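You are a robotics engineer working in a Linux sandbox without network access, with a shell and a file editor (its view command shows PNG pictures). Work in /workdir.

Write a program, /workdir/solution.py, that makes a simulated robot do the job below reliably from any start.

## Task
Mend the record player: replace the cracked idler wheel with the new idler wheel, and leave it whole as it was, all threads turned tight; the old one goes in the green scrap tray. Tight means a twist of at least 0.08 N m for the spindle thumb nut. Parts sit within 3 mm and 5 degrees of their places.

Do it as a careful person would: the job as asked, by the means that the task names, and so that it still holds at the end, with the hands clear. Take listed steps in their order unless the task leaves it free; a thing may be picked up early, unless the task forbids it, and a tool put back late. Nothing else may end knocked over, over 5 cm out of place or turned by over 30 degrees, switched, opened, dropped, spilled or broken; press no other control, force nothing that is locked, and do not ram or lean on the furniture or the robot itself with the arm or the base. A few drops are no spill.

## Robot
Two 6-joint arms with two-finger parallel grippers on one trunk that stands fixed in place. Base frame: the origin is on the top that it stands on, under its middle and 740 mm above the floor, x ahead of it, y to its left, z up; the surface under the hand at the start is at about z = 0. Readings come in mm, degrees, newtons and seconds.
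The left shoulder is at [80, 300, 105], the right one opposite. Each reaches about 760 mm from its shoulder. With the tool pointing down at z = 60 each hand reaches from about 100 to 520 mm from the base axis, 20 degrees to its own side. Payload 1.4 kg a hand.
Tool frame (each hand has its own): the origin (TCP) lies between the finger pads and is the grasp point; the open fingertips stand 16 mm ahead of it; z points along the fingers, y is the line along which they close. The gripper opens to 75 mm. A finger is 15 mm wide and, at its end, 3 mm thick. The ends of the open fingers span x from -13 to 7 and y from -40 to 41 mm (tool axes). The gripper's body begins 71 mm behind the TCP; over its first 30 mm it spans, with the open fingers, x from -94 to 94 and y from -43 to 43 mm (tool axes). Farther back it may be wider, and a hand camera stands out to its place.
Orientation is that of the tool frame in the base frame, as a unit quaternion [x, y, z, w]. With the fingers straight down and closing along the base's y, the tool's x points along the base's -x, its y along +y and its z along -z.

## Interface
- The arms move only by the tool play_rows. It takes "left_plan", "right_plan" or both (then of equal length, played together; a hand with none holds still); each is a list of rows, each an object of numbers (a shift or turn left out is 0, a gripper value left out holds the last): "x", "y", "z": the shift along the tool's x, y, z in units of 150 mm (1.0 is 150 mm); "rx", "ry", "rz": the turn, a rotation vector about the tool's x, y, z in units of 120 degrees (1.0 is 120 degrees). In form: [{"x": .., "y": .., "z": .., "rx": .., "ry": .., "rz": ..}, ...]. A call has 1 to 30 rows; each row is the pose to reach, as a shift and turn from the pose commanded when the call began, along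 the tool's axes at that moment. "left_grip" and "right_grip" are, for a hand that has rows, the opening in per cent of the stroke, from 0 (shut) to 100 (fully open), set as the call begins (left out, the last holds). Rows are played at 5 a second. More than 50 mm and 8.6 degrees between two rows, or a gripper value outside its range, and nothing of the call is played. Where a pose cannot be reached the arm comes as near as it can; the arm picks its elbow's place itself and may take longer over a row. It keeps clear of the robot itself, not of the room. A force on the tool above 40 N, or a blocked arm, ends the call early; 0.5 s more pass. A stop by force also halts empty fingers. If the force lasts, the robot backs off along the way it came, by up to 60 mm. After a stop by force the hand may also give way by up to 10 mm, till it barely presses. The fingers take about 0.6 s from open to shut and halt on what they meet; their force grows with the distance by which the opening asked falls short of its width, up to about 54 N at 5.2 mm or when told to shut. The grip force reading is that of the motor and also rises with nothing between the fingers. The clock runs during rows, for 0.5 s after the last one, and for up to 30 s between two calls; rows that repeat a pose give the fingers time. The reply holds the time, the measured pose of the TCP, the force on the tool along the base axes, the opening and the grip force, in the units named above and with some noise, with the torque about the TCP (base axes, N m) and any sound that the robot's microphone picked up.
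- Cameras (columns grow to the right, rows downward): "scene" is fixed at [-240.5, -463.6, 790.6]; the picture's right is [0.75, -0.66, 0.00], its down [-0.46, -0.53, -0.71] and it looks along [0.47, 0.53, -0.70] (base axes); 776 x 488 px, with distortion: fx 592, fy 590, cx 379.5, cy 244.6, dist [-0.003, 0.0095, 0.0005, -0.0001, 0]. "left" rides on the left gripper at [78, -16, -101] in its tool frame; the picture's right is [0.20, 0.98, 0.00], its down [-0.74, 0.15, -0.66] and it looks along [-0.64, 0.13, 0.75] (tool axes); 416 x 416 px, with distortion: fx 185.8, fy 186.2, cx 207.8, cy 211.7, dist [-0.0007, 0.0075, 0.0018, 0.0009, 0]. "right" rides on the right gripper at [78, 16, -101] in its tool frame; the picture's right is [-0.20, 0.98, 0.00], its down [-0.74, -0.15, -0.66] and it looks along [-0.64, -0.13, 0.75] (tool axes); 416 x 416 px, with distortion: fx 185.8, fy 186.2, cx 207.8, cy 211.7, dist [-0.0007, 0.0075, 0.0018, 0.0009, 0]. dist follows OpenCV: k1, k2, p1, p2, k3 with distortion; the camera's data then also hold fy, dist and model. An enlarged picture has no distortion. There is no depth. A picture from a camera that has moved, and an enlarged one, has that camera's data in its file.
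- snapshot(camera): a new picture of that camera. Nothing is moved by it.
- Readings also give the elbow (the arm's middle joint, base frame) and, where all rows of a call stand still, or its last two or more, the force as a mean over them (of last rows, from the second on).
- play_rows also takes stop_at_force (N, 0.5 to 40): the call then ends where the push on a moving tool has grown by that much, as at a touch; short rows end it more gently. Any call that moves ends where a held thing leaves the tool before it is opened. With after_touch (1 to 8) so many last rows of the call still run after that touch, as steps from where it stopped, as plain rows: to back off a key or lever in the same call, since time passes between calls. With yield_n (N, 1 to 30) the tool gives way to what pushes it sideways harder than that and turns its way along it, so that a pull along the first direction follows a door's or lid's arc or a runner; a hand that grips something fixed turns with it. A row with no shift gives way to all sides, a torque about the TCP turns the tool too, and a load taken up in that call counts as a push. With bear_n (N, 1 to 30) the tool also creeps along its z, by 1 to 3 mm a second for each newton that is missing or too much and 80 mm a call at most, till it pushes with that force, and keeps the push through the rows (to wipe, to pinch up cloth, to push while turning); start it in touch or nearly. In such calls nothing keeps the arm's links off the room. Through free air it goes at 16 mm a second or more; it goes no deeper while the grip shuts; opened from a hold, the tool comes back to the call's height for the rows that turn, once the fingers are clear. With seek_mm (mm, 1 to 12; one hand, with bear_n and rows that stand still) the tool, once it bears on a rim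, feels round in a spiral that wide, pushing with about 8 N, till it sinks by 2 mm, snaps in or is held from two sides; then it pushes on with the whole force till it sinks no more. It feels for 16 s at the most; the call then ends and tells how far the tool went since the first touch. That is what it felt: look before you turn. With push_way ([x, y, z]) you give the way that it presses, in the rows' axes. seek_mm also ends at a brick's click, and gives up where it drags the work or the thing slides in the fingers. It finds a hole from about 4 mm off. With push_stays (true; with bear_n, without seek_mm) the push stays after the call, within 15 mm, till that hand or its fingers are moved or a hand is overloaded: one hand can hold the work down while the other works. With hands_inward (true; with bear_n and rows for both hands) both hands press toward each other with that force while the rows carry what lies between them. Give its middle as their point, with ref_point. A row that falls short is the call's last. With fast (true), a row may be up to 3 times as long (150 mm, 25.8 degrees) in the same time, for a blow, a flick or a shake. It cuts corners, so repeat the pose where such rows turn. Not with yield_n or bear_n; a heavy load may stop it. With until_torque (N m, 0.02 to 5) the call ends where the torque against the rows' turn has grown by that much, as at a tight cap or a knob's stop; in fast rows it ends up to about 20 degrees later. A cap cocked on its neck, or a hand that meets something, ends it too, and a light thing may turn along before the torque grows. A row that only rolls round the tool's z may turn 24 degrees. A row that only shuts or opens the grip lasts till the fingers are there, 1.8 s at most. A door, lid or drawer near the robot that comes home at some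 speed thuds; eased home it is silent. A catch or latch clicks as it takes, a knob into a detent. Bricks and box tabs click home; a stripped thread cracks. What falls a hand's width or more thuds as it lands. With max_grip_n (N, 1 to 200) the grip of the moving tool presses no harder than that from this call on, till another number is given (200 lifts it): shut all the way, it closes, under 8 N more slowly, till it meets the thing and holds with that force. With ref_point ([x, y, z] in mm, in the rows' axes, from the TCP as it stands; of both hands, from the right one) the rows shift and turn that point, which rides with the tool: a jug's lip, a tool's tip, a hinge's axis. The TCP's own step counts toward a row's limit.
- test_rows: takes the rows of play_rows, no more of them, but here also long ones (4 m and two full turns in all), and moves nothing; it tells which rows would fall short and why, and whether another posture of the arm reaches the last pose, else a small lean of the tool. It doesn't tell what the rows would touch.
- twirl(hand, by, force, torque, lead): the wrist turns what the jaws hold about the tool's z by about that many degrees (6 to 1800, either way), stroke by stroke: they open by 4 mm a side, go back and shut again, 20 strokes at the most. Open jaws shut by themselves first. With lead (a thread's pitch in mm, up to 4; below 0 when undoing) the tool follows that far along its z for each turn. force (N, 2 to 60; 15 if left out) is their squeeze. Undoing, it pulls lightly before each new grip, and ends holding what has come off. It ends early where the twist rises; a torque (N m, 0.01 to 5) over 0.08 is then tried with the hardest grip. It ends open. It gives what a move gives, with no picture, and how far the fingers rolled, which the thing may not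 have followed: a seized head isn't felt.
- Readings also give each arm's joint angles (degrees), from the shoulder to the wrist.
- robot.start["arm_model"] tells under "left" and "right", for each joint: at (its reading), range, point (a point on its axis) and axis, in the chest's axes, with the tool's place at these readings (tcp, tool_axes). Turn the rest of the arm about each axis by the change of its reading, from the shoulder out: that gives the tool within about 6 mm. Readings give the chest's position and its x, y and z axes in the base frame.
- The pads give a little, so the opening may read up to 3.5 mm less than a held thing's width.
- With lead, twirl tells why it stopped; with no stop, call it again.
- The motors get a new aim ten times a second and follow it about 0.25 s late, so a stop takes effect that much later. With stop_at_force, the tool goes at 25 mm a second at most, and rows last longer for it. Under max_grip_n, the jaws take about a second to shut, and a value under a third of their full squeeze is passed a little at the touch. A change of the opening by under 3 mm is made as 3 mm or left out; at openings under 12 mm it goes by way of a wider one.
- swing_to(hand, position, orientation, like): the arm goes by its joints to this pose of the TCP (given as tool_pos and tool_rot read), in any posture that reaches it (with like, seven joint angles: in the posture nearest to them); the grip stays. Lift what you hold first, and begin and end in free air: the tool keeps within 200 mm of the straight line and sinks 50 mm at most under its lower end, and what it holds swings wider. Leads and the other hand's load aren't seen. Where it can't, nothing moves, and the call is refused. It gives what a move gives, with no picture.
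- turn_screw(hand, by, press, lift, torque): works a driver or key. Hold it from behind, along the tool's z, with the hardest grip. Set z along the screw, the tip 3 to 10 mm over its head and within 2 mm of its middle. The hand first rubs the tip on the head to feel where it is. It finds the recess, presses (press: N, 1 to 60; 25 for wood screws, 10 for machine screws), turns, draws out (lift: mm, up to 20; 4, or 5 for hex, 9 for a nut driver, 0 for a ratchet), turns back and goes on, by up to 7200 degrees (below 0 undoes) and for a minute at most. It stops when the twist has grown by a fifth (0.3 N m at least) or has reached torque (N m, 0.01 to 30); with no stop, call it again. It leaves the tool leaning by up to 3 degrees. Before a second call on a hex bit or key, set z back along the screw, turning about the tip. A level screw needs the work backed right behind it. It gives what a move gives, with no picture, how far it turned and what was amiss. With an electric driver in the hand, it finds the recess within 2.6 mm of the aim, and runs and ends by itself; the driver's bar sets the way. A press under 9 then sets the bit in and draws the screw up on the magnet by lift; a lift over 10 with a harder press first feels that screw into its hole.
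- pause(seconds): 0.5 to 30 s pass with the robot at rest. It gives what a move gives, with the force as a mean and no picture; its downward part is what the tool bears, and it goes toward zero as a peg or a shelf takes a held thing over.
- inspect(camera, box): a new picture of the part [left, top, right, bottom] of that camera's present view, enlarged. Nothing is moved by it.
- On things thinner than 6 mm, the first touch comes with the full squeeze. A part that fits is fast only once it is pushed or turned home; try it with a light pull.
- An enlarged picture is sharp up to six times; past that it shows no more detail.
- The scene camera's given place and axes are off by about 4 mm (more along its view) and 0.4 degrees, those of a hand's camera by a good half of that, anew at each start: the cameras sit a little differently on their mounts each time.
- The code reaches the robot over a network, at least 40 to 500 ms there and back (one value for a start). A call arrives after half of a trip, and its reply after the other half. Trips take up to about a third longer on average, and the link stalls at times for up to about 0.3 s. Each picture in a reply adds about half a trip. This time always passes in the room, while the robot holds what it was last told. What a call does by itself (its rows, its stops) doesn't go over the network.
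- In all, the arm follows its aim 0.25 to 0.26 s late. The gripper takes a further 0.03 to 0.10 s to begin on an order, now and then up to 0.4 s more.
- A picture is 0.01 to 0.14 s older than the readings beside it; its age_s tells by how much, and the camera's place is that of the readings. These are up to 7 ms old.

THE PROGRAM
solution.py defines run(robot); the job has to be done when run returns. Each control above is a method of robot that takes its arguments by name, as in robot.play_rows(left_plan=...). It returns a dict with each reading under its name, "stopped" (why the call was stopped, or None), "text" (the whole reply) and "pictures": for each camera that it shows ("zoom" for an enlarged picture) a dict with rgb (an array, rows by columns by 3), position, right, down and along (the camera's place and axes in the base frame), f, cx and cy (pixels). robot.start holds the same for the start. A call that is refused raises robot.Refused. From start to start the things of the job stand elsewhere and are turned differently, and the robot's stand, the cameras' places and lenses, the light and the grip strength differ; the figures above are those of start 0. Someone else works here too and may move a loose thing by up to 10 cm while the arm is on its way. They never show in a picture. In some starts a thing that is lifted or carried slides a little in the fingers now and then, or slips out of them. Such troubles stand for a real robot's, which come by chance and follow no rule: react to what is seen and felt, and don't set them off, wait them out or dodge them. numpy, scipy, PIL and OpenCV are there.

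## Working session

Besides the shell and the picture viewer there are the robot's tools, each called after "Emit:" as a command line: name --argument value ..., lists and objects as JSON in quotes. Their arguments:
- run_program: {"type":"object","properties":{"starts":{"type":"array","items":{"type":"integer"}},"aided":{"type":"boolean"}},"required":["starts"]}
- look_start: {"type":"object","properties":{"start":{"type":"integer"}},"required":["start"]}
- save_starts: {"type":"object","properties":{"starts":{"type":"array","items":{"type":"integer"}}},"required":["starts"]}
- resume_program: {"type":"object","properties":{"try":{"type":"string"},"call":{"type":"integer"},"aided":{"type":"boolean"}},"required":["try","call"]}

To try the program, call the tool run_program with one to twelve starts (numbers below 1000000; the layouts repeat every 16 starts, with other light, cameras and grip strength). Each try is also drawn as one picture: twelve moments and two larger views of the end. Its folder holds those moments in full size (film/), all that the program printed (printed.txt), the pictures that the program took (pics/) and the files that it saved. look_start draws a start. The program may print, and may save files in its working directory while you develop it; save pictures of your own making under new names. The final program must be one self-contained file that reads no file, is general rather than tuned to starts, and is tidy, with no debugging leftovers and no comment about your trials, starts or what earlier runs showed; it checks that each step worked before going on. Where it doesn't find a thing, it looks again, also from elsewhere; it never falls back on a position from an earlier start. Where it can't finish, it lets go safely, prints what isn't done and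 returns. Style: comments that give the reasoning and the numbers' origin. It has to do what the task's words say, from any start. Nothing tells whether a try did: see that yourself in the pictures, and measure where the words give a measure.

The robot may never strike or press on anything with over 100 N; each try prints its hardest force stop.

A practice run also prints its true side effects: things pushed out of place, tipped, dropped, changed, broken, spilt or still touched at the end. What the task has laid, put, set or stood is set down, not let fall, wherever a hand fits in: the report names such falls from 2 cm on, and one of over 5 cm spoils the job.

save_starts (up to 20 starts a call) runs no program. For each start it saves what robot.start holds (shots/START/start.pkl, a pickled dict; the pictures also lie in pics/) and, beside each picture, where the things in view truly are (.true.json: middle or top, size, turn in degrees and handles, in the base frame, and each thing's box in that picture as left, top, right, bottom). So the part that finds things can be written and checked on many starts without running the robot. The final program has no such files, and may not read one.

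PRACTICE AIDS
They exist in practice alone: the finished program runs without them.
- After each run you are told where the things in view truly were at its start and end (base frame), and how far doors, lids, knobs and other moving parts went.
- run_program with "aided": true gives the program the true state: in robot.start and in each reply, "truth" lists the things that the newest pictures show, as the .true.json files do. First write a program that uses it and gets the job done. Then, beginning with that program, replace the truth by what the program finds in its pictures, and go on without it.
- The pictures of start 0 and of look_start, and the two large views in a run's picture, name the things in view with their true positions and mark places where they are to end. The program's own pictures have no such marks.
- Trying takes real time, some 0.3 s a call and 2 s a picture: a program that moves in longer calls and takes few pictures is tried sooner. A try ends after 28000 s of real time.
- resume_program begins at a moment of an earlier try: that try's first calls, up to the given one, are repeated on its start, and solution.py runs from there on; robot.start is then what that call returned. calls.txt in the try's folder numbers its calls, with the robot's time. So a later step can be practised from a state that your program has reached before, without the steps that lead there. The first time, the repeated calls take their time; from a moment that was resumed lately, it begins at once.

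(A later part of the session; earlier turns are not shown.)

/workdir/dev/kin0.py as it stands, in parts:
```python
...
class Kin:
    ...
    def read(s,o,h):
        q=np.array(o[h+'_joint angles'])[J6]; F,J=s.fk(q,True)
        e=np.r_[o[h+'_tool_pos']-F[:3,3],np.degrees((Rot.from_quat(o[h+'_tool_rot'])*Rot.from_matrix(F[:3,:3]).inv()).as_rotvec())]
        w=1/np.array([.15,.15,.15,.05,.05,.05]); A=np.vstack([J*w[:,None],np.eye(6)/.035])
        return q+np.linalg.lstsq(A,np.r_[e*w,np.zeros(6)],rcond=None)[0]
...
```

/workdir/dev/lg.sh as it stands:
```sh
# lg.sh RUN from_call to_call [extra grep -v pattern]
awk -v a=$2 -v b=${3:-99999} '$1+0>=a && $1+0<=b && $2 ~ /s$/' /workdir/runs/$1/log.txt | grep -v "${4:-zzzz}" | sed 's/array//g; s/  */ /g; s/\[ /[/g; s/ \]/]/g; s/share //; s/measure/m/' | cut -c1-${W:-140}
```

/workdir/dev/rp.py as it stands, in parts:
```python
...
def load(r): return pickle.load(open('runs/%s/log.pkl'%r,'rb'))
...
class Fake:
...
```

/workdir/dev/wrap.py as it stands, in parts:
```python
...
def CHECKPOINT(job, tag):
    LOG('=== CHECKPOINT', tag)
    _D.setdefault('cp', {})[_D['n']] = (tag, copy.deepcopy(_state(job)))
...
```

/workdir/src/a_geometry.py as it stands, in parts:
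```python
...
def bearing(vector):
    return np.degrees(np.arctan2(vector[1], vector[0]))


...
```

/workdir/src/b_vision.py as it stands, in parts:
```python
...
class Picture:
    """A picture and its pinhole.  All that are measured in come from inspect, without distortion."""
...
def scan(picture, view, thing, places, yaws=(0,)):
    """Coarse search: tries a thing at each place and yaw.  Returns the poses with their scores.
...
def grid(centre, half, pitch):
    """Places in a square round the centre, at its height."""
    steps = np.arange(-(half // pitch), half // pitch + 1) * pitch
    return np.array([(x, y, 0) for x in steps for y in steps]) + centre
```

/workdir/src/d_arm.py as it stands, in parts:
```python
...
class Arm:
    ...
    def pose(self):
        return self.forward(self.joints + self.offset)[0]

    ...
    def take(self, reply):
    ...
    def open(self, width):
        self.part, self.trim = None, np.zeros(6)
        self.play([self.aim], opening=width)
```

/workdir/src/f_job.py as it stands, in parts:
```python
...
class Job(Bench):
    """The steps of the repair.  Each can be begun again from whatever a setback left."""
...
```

Emit:
run_program --starts '[0,2,4,9]' --aided true

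```text
start 0: the program ran to its end; ended at 509 s after 413 calls; force stops 0; side effects: rp nut is still touched; picture: runs/018_start0/film.png
truly, at the start (base frame, mm): portable record player middle [259.0, 67.0, 56.0], turned -96.0 degrees; new idler wheel middle [135.0, -215.0, 5.0], turned -92.0 degrees; turntable platter middle [266.0, 98.0, 82.0], turned -96.0 degrees; spindle thumb nut middle [266.0, 98.0, 108.0], turned -96.0 degrees; scrap top [263.0, -175.0, 4.0], turned -90.0 degrees; tent card middle [428.0, -400.0, 25.0], turned -90.0 degrees; green scrap tray middle [263.0, -175.0, 11.0], turned -90.0 degrees; finished oil lamp middle [448.0, -520.0, 111.0], turned -120.0 degrees; shade ring middle [208.0, -390.0, 5.0], turned -70.0 degrees; leaflet middle [521.0, 51.0, 133.0], turned -92.0 degrees
truly, at the end (base frame, mm): portable record player middle [259.0, 67.0, 56.0], turned -96.0 degrees; turntable platter middle [266.0, 99.0, 82.0], turned -97.0 degrees; spindle thumb nut middle [266.0, 96.0, 127.0], turned -69.0 degrees; cracked idler wheel middle [254.0, -177.0, 9.0], turned -140.0 degrees; scrap top [263.0, -175.0, 4.0], turned -90.0 degrees; green scrap tray middle [263.0, -175.0, 11.0], turned -90.0 degrees; shade ring middle [208.0, -390.0, 5.0], turned -70.0 degrees; tent card middle [428.0, -400.0, 25.0], turned -90.0 degrees; leaflet middle [521.0, 51.0, 133.0], turned -92.0 degrees; finished oil lamp middle [448.0, -520.0, 111.0], turned -120.0 degrees
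, yaw, 1.5)
    ~~~~~~~~~~~~~~~~~^^^^^^^^^^^^^^^
  File "solution.py", line 1159, in start_on_pin
    raise Setback(f"the {part.name} does not go on")
<run_path>.Setback: the thumb nut does not go on

start 2: the program ran to its end; ended at 502 s after 345 calls; force stops 0; side effects: none; picture: runs/018_start2/film.png
truly, at the start (base frame, mm): portable record player middle [250.0, 95.0, 56.0], turned -82.0 degrees; new idler wheel middle [61.0, -89.0, 5.0], turned -78.0 degrees; turntable platter middle [249.0, 128.0, 82.0], turned -82.0 degrees; spindle thumb nut middle [249.0, 128.0, 108.0], turned -82.0 degrees; scrap top [263.0, -175.0, 4.0], turned -90.0 degrees; tent card middle [428.0, -400.0, 25.0], turned -90.0 degrees; green scrap tray middle [263.0, -175.0, 11.0], turned -90.0 degrees; finished oil lamp middle [448.0, -520.0, 111.0], turned -120.0 degrees; shade ring middle [208.0, -390.0, 5.0], turned -70.0 degrees; leaflet middle [506.0, 64.0, 133.0], turned -85.0 degrees; china lamp font middle [178.0, -580.0, 48.0], turned -90.0 degrees; lamp burner middle [81.0, -446.0, 20.0], turned 50.0 degrees
truly, at the end (base frame, mm): portable record player middle [250.0, 95.0, 56.0], turned -82.0 degrees; turntable platter middle [249.0, 128.0, 82.0], turned -83.0 degrees; spindle thumb nut middle [249.0, 128.0, 114.0], turned 131.0 degrees; cracked idler wheel middle [255.0, -179.0, 9.0], turned -148.0 degrees; scrap top [263.0, -175.0, 4.0], turned -90.0 degrees; shade ring middle [208.0, -390.0, 5.0], turned -70.0 degrees; green scrap tray middle [263.0, -175.0, 11.0], turned -90.0 degrees; tent card middle [428.0, -400.0, 25.0], turned -90.0 degrees; lamp burner middle [81.0, -446.0, 20.0], turned 50.0 degrees; leaflet middle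 [506.0, 64.0, 133.0], turned -85.0 degrees; finished oil lamp middle [448.0, -520.0, 111.0], turned -120.0 degrees; china lamp font middle [178.0, -580.0, 48.0], turned -90.0 degrees
ROKE_ROLL)
    ~~~~~~~~~~~~~^^^^^^^^^^^^^
  File "solution.py", line 1196, in grip_nut
    raise Setback("the thumb nut is not on the spindle")
<run_path>.Setback: the thumb nut is not on the spindle

start 4: the program ran to its end; ended at 500 s after 486 calls; force stops 0; side effects: none; picture: runs/018_start4/film.png
truly, at the start (base frame, mm): portable record player middle [249.0, 72.0, 56.0], turned -103.0 degrees; new idler wheel middle [152.0, -244.0, 5.0], turned -78.0 degrees; turntable platter middle [260.0, 103.0, 82.0], turned -103.0 degrees; spindle thumb nut middle [260.0, 103.0, 108.0], turned -103.0 degrees; scrap top [263.0, -175.0, 4.0], turned -90.0 degrees; tent card middle [428.0, -400.0, 25.0], turned -90.0 degrees; green scrap tray middle [263.0, -175.0, 11.0], turned -90.0 degrees; finished oil lamp middle [448.0, -520.0, 111.0], turned -120.0 degrees; shade ring middle [208.0, -390.0, 5.0], turned -70.0 degrees; leaflet middle [501.0, -5.0, 133.0], turned -91.0 degrees; china lamp font middle [178.0, -580.0, 48.0], turned -90.0 degrees; lamp burner middle [81.0, -446.0, 20.0], turned 50.0 degrees
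truly, at the end (base frame, mm): portable record player middle [249.0, 73.0, 56.0], turned -103.0 degrees; turntable platter middle [260.0, 103.0, 82.0], turned -105.0 degrees; spindle thumb nut middle [260.0, 103.0, 114.0], turned -121.0 degrees; cracked idler wheel middle [257.0, -178.0, 9.0], turned -149.0 degrees; scrap top [263.0, -175.0, 4.0], turned -90.0 degrees; shade ring middle [208.0, -390.0, 5.0], turned -70.0 degrees; green scrap tray middle [263.0, -175.0, 11.0], turned -90.0 degrees; tent card middle [428.0, -400.0, 25.0], turned -90.0 degrees; leaflet middle [501.0, -5.0, 133.0], turned -91.0 degrees; lamp burner middle [81.0, -446.0, 20.0], turned 50.0 degrees; finished oil lamp middle [448.0, -520.0, 111.0], turned -120.0 degrees; china lamp font middle [178.0, -580.0, 48.0], turned -90.0 degrees
ROKE_ROLL)
    ~~~~~~~~~~~~~^^^^^^^^^^^^^
  File "solution.py", line 1196, in grip_nut
    raise Setback("the thumb nut is not on the spindle")
<run_path>.Setback: the thumb nut is not on the spindle

start 9: the program ran to its end; ended at 56 s after 27 calls; force stops 0; side effects: none; picture: runs/018_start9/film.png
truly, at the start (base frame, mm): portable record player middle [230.0, 65.0, 56.0], turned -59.0 degrees; new idler wheel middle [142.0, -203.0, 5.0], turned -107.0 degrees; turntable platter middle [217.0, 95.0, 82.0], turned -59.0 degrees; spindle thumb nut middle [217.0, 95.0, 108.0], turned -59.0 degrees; scrap top [263.0, -175.0, 4.0], turned -90.0 degrees; tent card middle [428.0, -400.0, 25.0], turned -90.0 degrees; green scrap tray middle [263.0, -175.0, 11.0], turned -90.0 degrees; finished oil lamp middle [448.0, -520.0, 111.0], turned -120.0 degrees; leaflet middle [522.0, 83.0, 133.0], turned -91.0 degrees; shade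 ring middle [208.0, -390.0, 5.0], turned -70.0 degrees
truly, at the end (base frame, mm): portable record player middle [230.0, 65.0, 56.0], turned -59.0 degrees; new idler wheel middle [142.0, -203.0, 5.0], turned -107.0 degrees; turntable platter middle [217.0, 95.0, 82.0], turned -59.0 degrees; spindle thumb nut middle [217.0, 95.0, 108.0], turned -59.0 degrees; scrap top [263.0, -175.0, 4.0], turned -90.0 degrees; green scrap tray middle [263.0, -175.0, 11.0], turned -90.0 degrees; shade ring middle [208.0, -390.0, 5.0], turned -70.0 degrees; tent card middle [428.0, -400.0, 25.0], turned -90.0 degrees; finished oil lamp middle [448.0, -520.0, 111.0], turned -120.0 degrees; leaflet middle [522.0, 83.0, 133.0], turned -91.0 degrees
rvey
    tool = self.look(arm, rough=True)
  File "solution.py", line 892, in look
    raise Setback("the record player is not where it was")
<run_path>.Setback: the record player is not where it was
```

```bash
cd /workdir; sh dev/lg.sh 018_start9 0 99 turn; grep -h survey runs/018_start[024]/log.txt | sed 's/  */ /g' | awk 'NR%6==0'; grep CHECK runs/018_start[024]/log.txt | sed 's/runs.018_//; s/log.txt//; s/=== CHECKPOINT//' | tr '\n' ';'; echo; n=$(grep "CHECKPOINT 5" runs/018_start2/log.txt | cut -d' ' -f1); sh dev/lg.sh 018_start2 $n 999 "player\|  measure.* 1.00\|find\|scene"
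```

```text
0 0s === CHECKPOINT 0
3 2s mount [-2.15 0.89 -1.85 -0.02 -0.06 0.05]
6 6s mount [0.26 -1.37 1.46 -0.12 0.09 0.16]
7 6s scene platter [(([208., 80., 62.]), 0.96), (([44., -28., 62.]), 0.59), (([36., -12., 62.]), 0.49)]
10 11s player left 0.85 [8.62 7.95 1.05 1.65 -0.88 0.83]
10 11s survey [219.45 95.53 -59.17 -0. 0.1 -0.03 -0.91 -1.59 0. 0. 0. 0. 0. 0. 0.] worst 0.8
12 15s player left 0.88 [0.42 1.26 -1.46 1.01 0.03 -0.01]
12 15s survey [221.62 92.16 -60.1 -0. 0.43 -0.59 -1.13 -1.9 -0.92 0. 0. 0. 0. 0. 0.] worst 1.3
14 22s player left 0.94 [0.21 -1.15 0.52 0.03 0.87 -0.16]
14 22s survey [221.84 91.87 -59.44 0. 0.44 -0.56 -1.17 -1.77 -0.2 0. 0. 0. 0. 0. 0.] worst 1.5
18 33s player right 0.33 [-12.47 1.14 17.07 -2.09 12.33 1.07]
18 33s player right 0.22 [-0.73 0.11 -2.15 1.88 1.32 2.67]
18 33s player right 0.25 [0.08 -6.28 -11.57 -2.9 -0.3 4.28]
18 33s player right 0.32 [2.26 -1.77 10.47 -3.01 -0.14 0.97]
18 33s player right 0.20 [8.5 -7.17 -5.4 -2.41 2.07 0.04]
18 33s player right 0.14 [5.98 4.17 13.9 0.99 -3.73 -0.13]
19 33s scene record player [(([234., 18., 0.]), 0.47), (([283., -46., 0.]), 0.4), (([230., 35., 0.]), 0.39)]
22 47s player right 0.24 [-3.45 -3.01 -1.42 -4.81 0.42 0.95]
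22 47s player right 0.19 [0.29 2.74 -5.77 1.86 0.35 0.49]
22 47s player right 0.16 [3.67 -2.94 1.78 2.1 -1.1 -2.22]
22 47s player right 0.16 [-3.5 -0.51 5.96 0.16 -1.05 0.19]
22 47s player right 0.29 [14.49 -1.67 5.13 4.63 -3. -2.91]
22 47s player right 0.21 [-7.9 -0.03 4.09 0.5 0.52 0.44]
25 51s player right 0.40 [21.62 7.43 -12.34 9.15 -1.16 -3.81]
25 51s player right 0.32 [-32.09 -27.52 10.18 -10.23 7.33 -3.16]
25 51s player right 0.69 [12.97 30.41 -3.44 12.36 1.55 -0.21]
25 51s survey [329.15 140.44 -3.53 -25.58 12.33 -14.7 0.54 -1.65 27.91 44.19 31. -40.19 14.99 3.18 54.44] worst 27.2
26 55s !! play_rows ["right hand out of reach, approached as far as the arm can: row 5 (row 5: the arm would meet the robot's body; short by
27 55s player right 0.19 [-21.83 23.89 -0.94 5.65 1.67 -4.49]
27 55s Traceback (most recent call last):
22 37s survey [262.98 90.7 -98.48 3.12 1.08 -1.45 -0.03 2.84 2.28 -1.25 1.16 -0.32 4.51 2.39 2.17] worst 2.5
35 66s survey [248.24 130.85 -80.23 -2.49 1.25 -0.98 2.62 -1.41 3.12 1.72 0.32 -1.17 -1.42 0.56 2.03] worst 1.6
35 59s survey [ 255.03 104.58 -101.81 -0.86 0.78 -0.17 3.02 0.96 1.82 1.87 -0.39 -0.04 -1.07 -0.01 -1.6 ] worst 2.5
start0/:0 0s  0;start0/:23 42s  1;start0/:113 185s  2;start0/:135 213s  3;start0/:165 247s  4;start0/:196 283s  5;start0/:237 334s  6;start0/:274 369s  7;start0/:316 414s  8;start2/:0 0s  0;start2/:36 72s  1;start2/:123 221s  2;start2/:148 255s  3;start2/:172 287s  4;start2/:200 322s  5;start2/:234 369s  6;start2/:268 405s  7;start2/:304 448s  8;start2/:339 490s  nut entered;start4/:0 0s  0;start4/:36 64s  1;start4/:133 204s  2;start4/:161 234s  3;start4/:185 260s  4;start4/:216 291s  5;start4/:279 334s  6;start4/:356 389s  7;start4/:398 428s  8;start4/:480 490s  nut entered;
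200 322s === CHECKPOINT 5
202 322s turn 0.0 room 12.0
206 329s turn -20.0 room 11.7
212 339s reach [-1.96 1.45 1.26 0.44 0.12 -0.16]
214 341s reach [0.98 0.38 0.16 0.01 -0.12 -0.02]
215 343s shut new wheel 38.6
216 343s m new wheel 0.98 [-0.89 0.62 0.12 0.02 -0.07 -0.]
216 343s hold [-0.49 -1.01 18.27]
217 346s lifted 16.1 of 15.0 None
218 346s turn 0.13559342776017047 room 11.1
221 350s m new wheel 0.88 [0.01 0.05 -0.05 0. -0.01 -0.]
221 350s hold [-0.51 -1.05 18.32] slope 0.6
224 353s m new wheel 0.96 [0.01 0.01 -0.01 0.02 -0.02 -0.]
224 353s hold [-0.51 -1.06 18.33] slope 0.2
224 353s align [-0.11 0.41 2.82 -0.14 -0.09 0.1]
227 356s m new wheel 0.98 [-0. -0. 0. 0.01 0.01 0.]
227 356s hold [-0.51 -1.05 18.33] slope 0.1
227 356s entered 6.1 [0.12 0.8 -0.13 -0.07] None
228 359s press 7.0 behind 7.4 load z 61.4 None [1.5, 4.4, 9.4]
233 363s m new wheel 0.92 [0.22 -0.17 -1.15 0.12 0.04 0.]
233 363s seated -0.4
234 369s === CHECKPOINT 6
235 369s turn 0.0 room 12.0
238 372s m idler clip 0.89 [2.69 -0.75 3.18 0.02 0.06 0.]
239 372s turn -60.0 room 11.0
242 377s m idler clip 0.86 [0.55 -1.88 0.01 0. -0. -0.]
245 380s m idler clip 0.76 [-0.17 0.08 0.01 -0. -0. -0.]
248 383s m idler clip 0.85 [0.03 -0.14 0. -0. -0. -0.]
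248 383s reach [-0.31 0.85 -0.4 0.09 0.03 -0.23]
249 385s shut idler clip 11.9
251 385s m idler clip 0.88 [1.07 0.07 0.01 -0. 0. -0.]
251 385s hold [0.65 -0.03 19.83]
252 388s lifted 15.6 of 15.0 None
253 388s turn 0.1269608992778899 room 10.0
256 392s m idler clip 0.89 [-0.67 0.42 1.07 0.03 0.04 0.]
256 392s hold [1.16 0.54 18.75] slope 0.8
259 394s m idler clip 0.86 [0.03 0.02 0.06 -0.07 -0.05 -0.]
259 394s hold [1.2 0.52 18.69] slope 0.2
259 394s align [0.65 0.03 0.15 -0. 0.2 0.18]
262 398s m idler clip 0.90 [0.11 -0.1 -0.39 -0.06 -0.01 -0.]
262 398s hold [1.1 0.43 19.08] slope 0.1
262 398s entered 6.4 [0.31 -0.19 -0.03 0.06] None
263 401s !! play_rows ['heard: snap']
263 401s press 24.0 behind 23.6 load z 71.1 snap [1.3, -2.4, 20.3]
268 405s m idler clip 0.93 [-0.08 -0.08 -1.23 0.03 -0.03 0.]
268 405s seated -0.4
268 405s === CHECKPOINT 7
269 405s turn 0.0 room 12.0
273 411s turn 0.0 room 12.0
279 419s reach [0.73 0.39 -0.23 0.01 -0.19 0.12]
280 421s shut platter 37.0
281 421s m platter 0.97 [0.11 -0.07 -0. 0.02 -0.05 -0.]
281 421s hold [-0.68 -0.47 47.33]
282 423s lifted 13.3 of 15.0 None
283 423s turn -0.12848530589332086 room 12.0
286 428s m platter 0.95 [0.04 -0.06 0.03 -0.07 -0.09 0.]
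286 428s hold [-0.67 -0.43 47.31] slope 0.4
289 431s m platter 0.98 [-0.04 0.02 0.02 0.04 0.03 0.]
289 431s hold [-0.68 -0.42 47.28] slope 0.3
289 431s align [1.17 0.48 2.11 -0.3 -0.08 0.31]
292 434s m platter 0.97 [-0.01 0.02 0.02 0.01 0.02 -0.]
292 434s hold [-0.67 -0.43 47.27] slope 0.4
292 434s align [0.53 -1.12 2.08 -0.01 -0.4 -0.31]
295 437s m platter 0.98 [0.03 -0.02 -0.04 -0.01 -0.03 -0.]
295 437s hold [-0.68 -0.44 47.31] slope 0.3
295 437s align [-0.33 0.54 1.75 -0.28 -0.2 -0.22]
298 440s m platter 0.98 [-0.01 0. 0.02 -0. -0.02 -0.]
298 440s hold [-0.68 -0.41 47.28] slope 0.3
298 440s entered 7.2 [0.65 0.02 -0.14 -0.28] None
299 445s press 7.0 behind 7.6 load z 62.6 None [2.2, -1.7, 9.0]
304 448s seated 1.0
304 448s === CHECKPOINT 8
305 448s turn 0.0 room 12.0
308 453s m thumb nut 0.81 [3.81 1.57 -0.08 0.08 -0.42 0.]
309 453s turn 70.0 room 10.8
311 459s m thumb nut 0.79 [0.01 -0.61 -0.33 0.03 0.14 -0.]
313 461s m thumb nut 0.91 [0.69 0.75 -0.54 -0.02 0.12 -0.]
315 463s m thumb nut 0.86 [0.51 -0.35 -0. -0.14 0.01 0.]
315 463s reach [1.45 0.04 0.42 -0.03 -0.35 0.02]
316 466s shut thumb nut 24.1
317 466s m thumb nut 0.88 [-1.94 0.3 0.49 -0.12 0.08 -0.]
317 466s hold [0.26 0.42 18.18]
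318 468s lifted 14.8 of 15.0 None
321 472s m thumb nut 0.66 [-0.43 -0.98 1.14 0.22 0.29 -0.01]
321 472s hold [-0.58 -0.32 17.05] slope 1.0
324 475s m thumb nut 0.64 [0. -0.11 0.21 0.1 -0.05 -0.]
324 475s hold [-0.66 -0.43 16.84] slope 0.3
324 475s align [0.63 0.79 -0.81 0.01 -0.26 0.02]
327 478s m thumb nut 0.64 [0.01 -0.04 -0.03 0.01 -0.02 0.]
327 478s hold [-0.67 -0.47 16.87] slope 0.3
327 478s align [0.77 -0.03 0.14 -0.03 0.32 0.11]
330 481s m thumb nut 0.75 [0.01 0.04 0.12 -0.01 -0. 0.]
330 481s hold [-0.64 -0.43 16.75] slope 0.4
330 481s entered -1.3 [1.6 -0.34 0.37 0.06] None
333 484s m thumb nut 0.70 [-0. -0.17 0.1 0.03 -0.03 -0.]
333 484s hold [-0.74 -0.58 16.65] slope 0.2
336 487s m thumb nut 0.68 [-0.02 0.06 0.02 0.01 -0.03 0.]
336 487s hold [-0.74 -0.51 16.62] slope 0.2
336 487s align [0.53 -0.11 0.1 0.06 0.23 -0.21]
339 490s m thumb nut 0.82 [0.1 0.35 -0.47 -0.45 0.29 -0.]
339 490s hold [-0.33 -0.19 17.1] slope 0.5
339 490s entered 1.6 [-0.69 0.22 0.48 -0.12] None
339 490s === CHECKPOINT nut entered
340 494s stroke None roll -97 [-0.1, -0.08, 0.04] [1.9, -1.6, -0.6] 24.1
345 500s m thumb nut 0.44 [0.06 -0.02 -0.55 0. 0.02 0.]
345 500s Traceback (most recent call last):
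```

```bash
cd /workdir && python3 dev/fo.py 3 018_start9:18,22,25 018_start2:324,330,339,345 018_start4:486 018_start0:409; n=$(grep "CHECKPOINT 8" runs/018_start0/log.txt | cut -d' ' -f1); sh dev/lg.sh 018_start0 $n 999 "player\|  measure\|find\|scene" | grep -v " hold"; sh dev/lg.sh 018_start4 398 999 "player\|  measure\|find\|scene" | grep -v " hold"
```

```text
316 414s seated 0.9
316 414s === CHECKPOINT 8
317 414s turn 0.0 room 12.0
321 418s turn 70.00000000000003 room 10.8
327 427s reach [1.54 -0.34 -0.85 0.01 0.08 -0.06]
329 429s reach [0.97 0.72 2.19 -0.02 -0.1 -0.06]
331 431s reach [-0.49 0.79 0.62 -0.05 0.14 -0.06]
332 434s shut thumb nut 24.1
334 436s lifted 13.6 of 15.0 None
340 441s align [1.92 1.58 0.89 -0.07 -0.11 0.53]
343 444s align [0.68 -2.27 -0.22 -0.23 0.15 0.04]
346 447s align [-1.2 -0.29 0.93 -0.12 0.1 -0.18]
349 449s align [0.25 0.52 -1.62 0.06 -0.25 0.06]
352 452s entered 1.4 [-0.32 1. 0.79 0.61] None
358 457s align [-0.52 -0.6 -0.25 -0.27 0.3 -0.15]
361 460s entered -1.5 [0.46 -1.02 0.46 0.38] None
367 466s align [0.77 -0.15 -0.74 0.03 0.21 0.09]
370 469s entered -1.1 [0.25 -0.68 0.6 -0.23] None
376 474s align [-1.24 -0.5 -0.11 -0.06 -0.01 0.13]
379 477s align [1.55 0.47 -0.03 0.08 0.09 -0.2]
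382 479s align [0.07 0.76 0.23 -0.27 0.04 0.06]
385 482s entered 1.5 [-1.14 -0.01 0.43 0.61] None
391 487s align [0.37 0.82 -0.04 0.07 0.2 0.19]
394 490s align [-0.23 -0.96 2.62 -0.48 -0.55 0.08]
397 493s align [0.09 -1.04 -0.2 -0.04 0.03 -0.37]
400 496s align [-0.37 0.09 0.38 -0.02 0.05 0.05]
403 499s entered -1.1 [-0.24 0.11 0.21 0.28] None
409 503s align [-0.41 0.21 -0.26 0.22 -0.26 -0.16]
412 506s entered -1.2 [-0.17 0.88 1.08 0.79] None
413 509s Traceback (most recent call last):
398 428s seated 0.5
398 428s === CHECKPOINT 8
399 428s turn 0.0 room 12.0
406 432s turn 0.0 room 12.0
412 435s turn 0.0 room 12.0
416 440s turn 0.0 room 12.0
422 442s turn 0.0 room 12.0
427 446s turn 0.0 room 12.0
433 449s turn 0.0 room 12.0
437 452s turn 70.0 room 10.8
443 460s reach [1.07 0.11 2.2 -0.11 -0.17 -0.01]
445 462s reach [0.65 0.34 1.36 0.04 0.15 -0.24]
447 464s reach [-0.11 0.18 -0.91 0.1 0.1 0.07]
448 465s shut thumb nut 24.2
450 467s lifted 13.3 of 15.0 None
456 472s align [-0.69 -1.31 -0.39 0.06 -0.07 -0.09]
459 474s align [-1.38 0.06 2.06 -0.45 -0.39 0.01]
462 477s align [1.26 0.48 -0.63 -0.02 0.2 0.22]
465 479s align [1.48 0.79 -0.24 -0.11 -0.14 0.21]
468 481s align [0.19 -0.3 0.1 -0.16 -0.21 -0.12]
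471 483s entered -1.5 [0.56 -0.42 0.92 0.36] None
477 487s align [-0.34 -0.44 0.21 0.09 0.35 -0.04]
480 490s entered 2.2 [-0.77 0.75 0.62 0.3] None
480 490s === CHECKPOINT nut entered
481 494s stroke None roll -96 [-0.1, -0.15, 0.07] [0.7, -1.3, 0.7] 22.2
486 499s Traceback (most recent call last):
```

View /workdir/m.png

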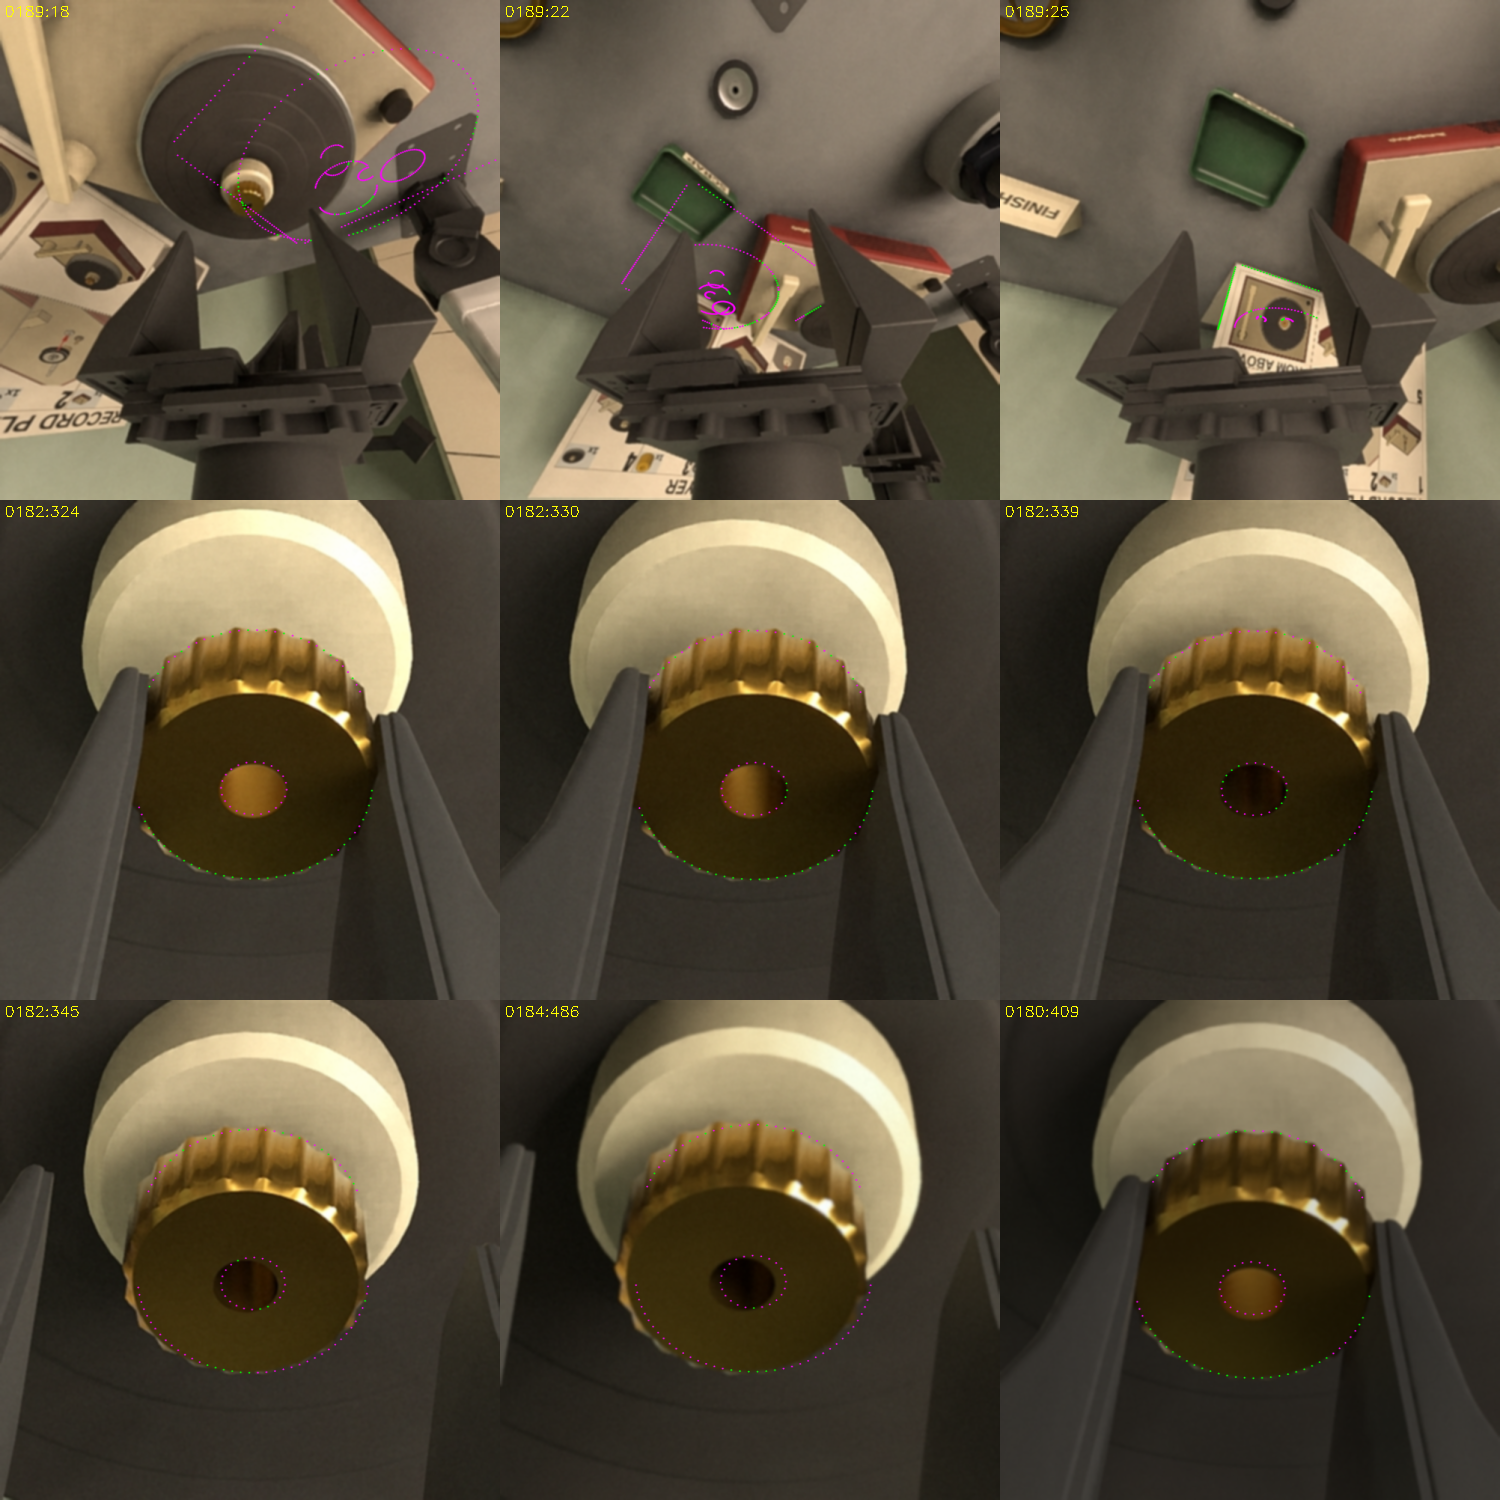

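```bash
cd /workdir && cat > dev/t6.py <<'EOF'
exec(open('/workdir/dev/rp.py').read())
for r in ('018_start9','018_start2','018_start4','018_start0'):
  L=load(r); tr={t['name']:t for t in L['calls'][0][2]['truth']}; print(r,tr['turntable platter']['centre'],tr['turntable platter']['yaw'])
  for side in ('left','right'):
    f=[f for f in L['fits'] if L['calls'][f['call']][1]['camera']==side][0]; n=f['call']
    job=Job(Fake(L,0,0)); arm=job.arms[side]; arm.take(L['calls'][n-1][2]); arm.mount=f['mount']
    p=Picture(L['calls'][n][2]['pictures']['zoom']); view=arm.view; below=arm.pose[:3,3]*[1,1,0]
    hubs=scan(p,view,job.platter,grid(below+[0,0,62],160,4)); print(' ',side,n,[(h[:2,3].round(),round(float(s),2)) for h,s in hubs])
    h=hubs[0][0]; print('    ',[(q[:2,3].round(),round(bearing(q[:3,0])),round(float(s),2)) for q,s in scan(p,view,job.player,grid(h[:3,3]*[1,1,0],16,4),range(0,360,4))])
EOF
python3 dev/t6.py; grep -h "player right" runs/018_start[24]/log.txt | awk '$1<34' | sed 's/  */ /g' | cut -c1-100
```

```text
018_start9 [217.0, 95.0, 82.0] -59.0
  left 10 [(array([219., 101.]), 0.93), (array([227., 189.]), 0.4), (array([135., 105.]), 0.39)]
     [(array([223., 113.]), -60, 0.32), (array([235.,  93.]), -148, 0.2), (array([215.,  93.]), 32, 0.19)]
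  right 18 [(array([214.,  84.]), 0.96), (array([214., 100.]), 0.59), (array([142., 140.]), 0.54)]
     [(array([198.,  72.]), 88, 0.16), (array([226.,  68.]), -64, 0.16), (array([210.,  92.]), -64, 0.11)]
018_start2 [249.0, 128.0, 82.0] -82.0
  left 10 [(array([248., 119.]), 0.93), (array([264., 119.]), 0.51), (array([336., 103.]), 0.45)]
     [(array([260., 123.]), -88, 0.6), (array([244., 115.]), 8, 0.31), (array([256., 103.]), -84, 0.25)]
  right 18 [(array([251., 108.]), 0.92), (array([247.,  92.]), 0.5), (array([135., 228.]), 0.45)]
     [(array([243.,  92.]), -16, 0.22), (array([239., 108.]), 8, 0.18), (array([255., 116.]), -76, 0.15)]
018_start4 [260.0, 103.0, 82.0] -103.0
  left 10 [(array([258.,  92.]), 0.89), (array([338.,  60.]), 0.57), (array([286.,   8.]), 0.48)]
     [(array([262.,  88.]), -104, 0.5), (array([266., 108.]), -104, 0.24), (array([250.,  76.]), 76, 0.23)]
  right 18 [(array([260.,  90.]), 0.89), (array([156., 202.]), 0.47), (array([256.,  74.]), 0.43)]
     [(array([256.,  74.]), -104, 0.27), (array([252.,  90.]), 72, 0.22), (array([264., 102.]), -104, 0.14)]
018_start0 [266.0, 98.0, 82.0] -96.0
  left 10 [(array([262., 104.]), 0.96), (array([342.,  92.]), 0.47), (array([294.,  28.]), 0.44)]
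     [(array([258., 100.]), -96, 0.45), (array([246.,  88.]), 84, 0.18), (array([258., 120.]), -96, 0.16)]
  right 18 [(array([262., 130.]), 0.71), (array([258., 114.]), 0.56), (array([274., 154.]), 0.51)]
     [(array([258., 126.]), -92, 0.38), (array([262., 142.]), -92, 0.32), (array([246., 114.]), 0, 0.21)]
18 31s player right share 0.37 [ 5.78 -2.88 -4.07 -1.59 3.31 -3.01]
18 31s player right share 0.41 [ 9.72 6.54 7.12 0.56 -4.93 1.99]
18 31s player right share 0.18 [-4.74 14.19 20.62 11.01 4.38 -1.59]
18 31s player right share 0.26 [-5.3 -4.5 6.52 -3.13 6.28 0.73]
18 31s player right share 0.28 [ 4.91 0.43 -1.4 0.35 -0.48 1.19]
18 31s player right share 0.20 [-3.7 -3.11 12.91 -2.02 -1.09 0.06]
22 43s player right share 0.27 [ 4.07 2.2 11.71 -1.26 -2.94 1.66]
22 43s player right share 0.35 [ -7.99 -12.57 -8.48 0.73 2.25 -4.93]
22 43s player right share 0.27 [ 2.1 3.43 -5.02 2.76 1.24 -2.25]
22 43s player right share 0.22 [ 5.34 -4.25 11.73 -0.86 -3.85 -0.99]
22 43s player right share 0.13 [-4.85 -5.96 -0.84 -3.56 2.33 0.05]
22 43s player right share 0.16 [-0.68 5.69 -5.16 2.5 -0.2 -1.15]
25 48s player right share 0.41 [-11.41 10.44 9.23 -2.25 -0.51 4.98]
25 48s player right share 0.38 [ -5.67 7.79 -43.77 9.21 8.77 -5.56]
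25 48s player right share 0.36 [-2.68 2.2 9.49 -1.11 -1.53 1.13]
25 48s player right share 0.36 [ 6.86 7.14 -7.27 -0.06 0.73 2. ]
25 48s player right share 0.31 [ 1.4 1.18 17.13 -0.52 -2.8 1.79]
25 48s player right share 0.45 [-3.84 -5.37 11.57 12.58 2.52 -7.71]
28 52s player right share 0.25 [-4.19 6.31 6.09 2.52 -0.88 1.88]
28 52s player right share 0.23 [-12.39 9.48 -5.84 3.13 3.35 2.8 ]
28 52s player right share 0.33 [-4.77 -3.09 12.16 -2.91 -8.63 -4.49]
28 52s player right share 0.34 [12.51 -2.02 12.62 -2.07 -9.29 -4.38]
28 52s player right share 0.35 [-6.07 4.83 11.68 -0.13 -9.71 -4.6 ]
28 52s player right share 0.29 [ 1.68 1.46 0.19 1.09 -0.12 0.47]
31 57s player right share 0.56 [ -8.58 -6.69 -12.21 -0.54 4.89 -1.2 ]
31 57s player right share 0.97 [10.85 4.55 -1.53 0.53 -2.29 0.21]
33 61s player right share 0.91 [-0.89 -2.09 0.88 -0.38 0.51 0.31]
18 27s player right share 0.50 [ 3.58 -10.14 -7.06 -4.96 4.09 -1.52]
18 27s player right share 0.42 [ 7.23 11.72 5.46 3.26 -3.11 2.05]
18 27s player right share 0.13 [-1.23 1.84 4.26 -0.18 0.52 -0.11]
18 27s player right share 0.24 [21.44 2.95 -4.53 0.75 -4.35 3.48]
18 27s player right share 0.50 [ 3.58 -10.14 -7.06 -4.96 4.09 -1.52]
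18 27s player right share 0.28 [11.5 5.58 -3.25 1.02 -1.3 -1.87]
22 39s player right share 0.21 [-9.86 -0.38 23.94 -0.04 -1.38 6.59]
22 39s player right share 0.10 [ 0.96 -2.04 4.18 0.41 -0.76 -1.46]
22 39s player right share 0.21 [18.99 2.64 -8.12 0.33 -1.89 -4.2 ]
22 39s player right share 0.22 [ 0.31 -4.25 -7.67 1.66 1.33 -2.55]
22 39s player right share 0.19 [ 4.41 -2.79 -4.96 1.38 -1.84 -3.58]
22 39s player right share 0.15 [ 3.43 12.93 25.79 -1.6 -7.44 -1.13]
25 42s player right share 0.34 [ -8.43 -36.82 24.98 -17.94 -6.41 -10.49]
25 42s player right share 0.26 [ -1.34 0.53 -21.9 0.19 4.85 -1.27]
25 42s player right share 0.26 [14.39 2.7 -8.81 -3.89 -0.34 1.87]
25 42s player right share 0.41 [-20.78 6.58 17.37 -5.45 -0.72 8.52]
25 42s player right share 0.33 [ -6.41 -31.35 28.12 -17.09 -7.26 -9.14]
25 42s player right share 0.24 [ 3.8 1.75 10.68 0.03 -2.61 0.71]
28 47s player right share 0.20 [-5.96 -3.64 3.03 -1.65 0.7 -1.29]
28 47s player right share 0.17 [-12.28 -2.34 -0.52 1.27 1.6 -2.92]
28 47s player right share 0.15 [ 25.87 -8.82 -13.63 3.9 -7.09 -1.02]
28 47s player right share 0.16 [10.17 -1.53 2.96 -1.38 -3.43 1.52]
28 47s player right share 0.22 [ -4.52 -10.52 9.14 -3.21 -0.61 -3.76]
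28 47s player right share 0.23 [14.56 -3.75 2.79 -2.77 -1.28 -0.28]
31 51s player right share 0.96 [ 4.64 -0.01 -1.58 -0.45 -1.32 -1.52]
33 54s player right share 0.83 [ 0.03 -2.24 0.43 0.24 -0.25 0.31]
```

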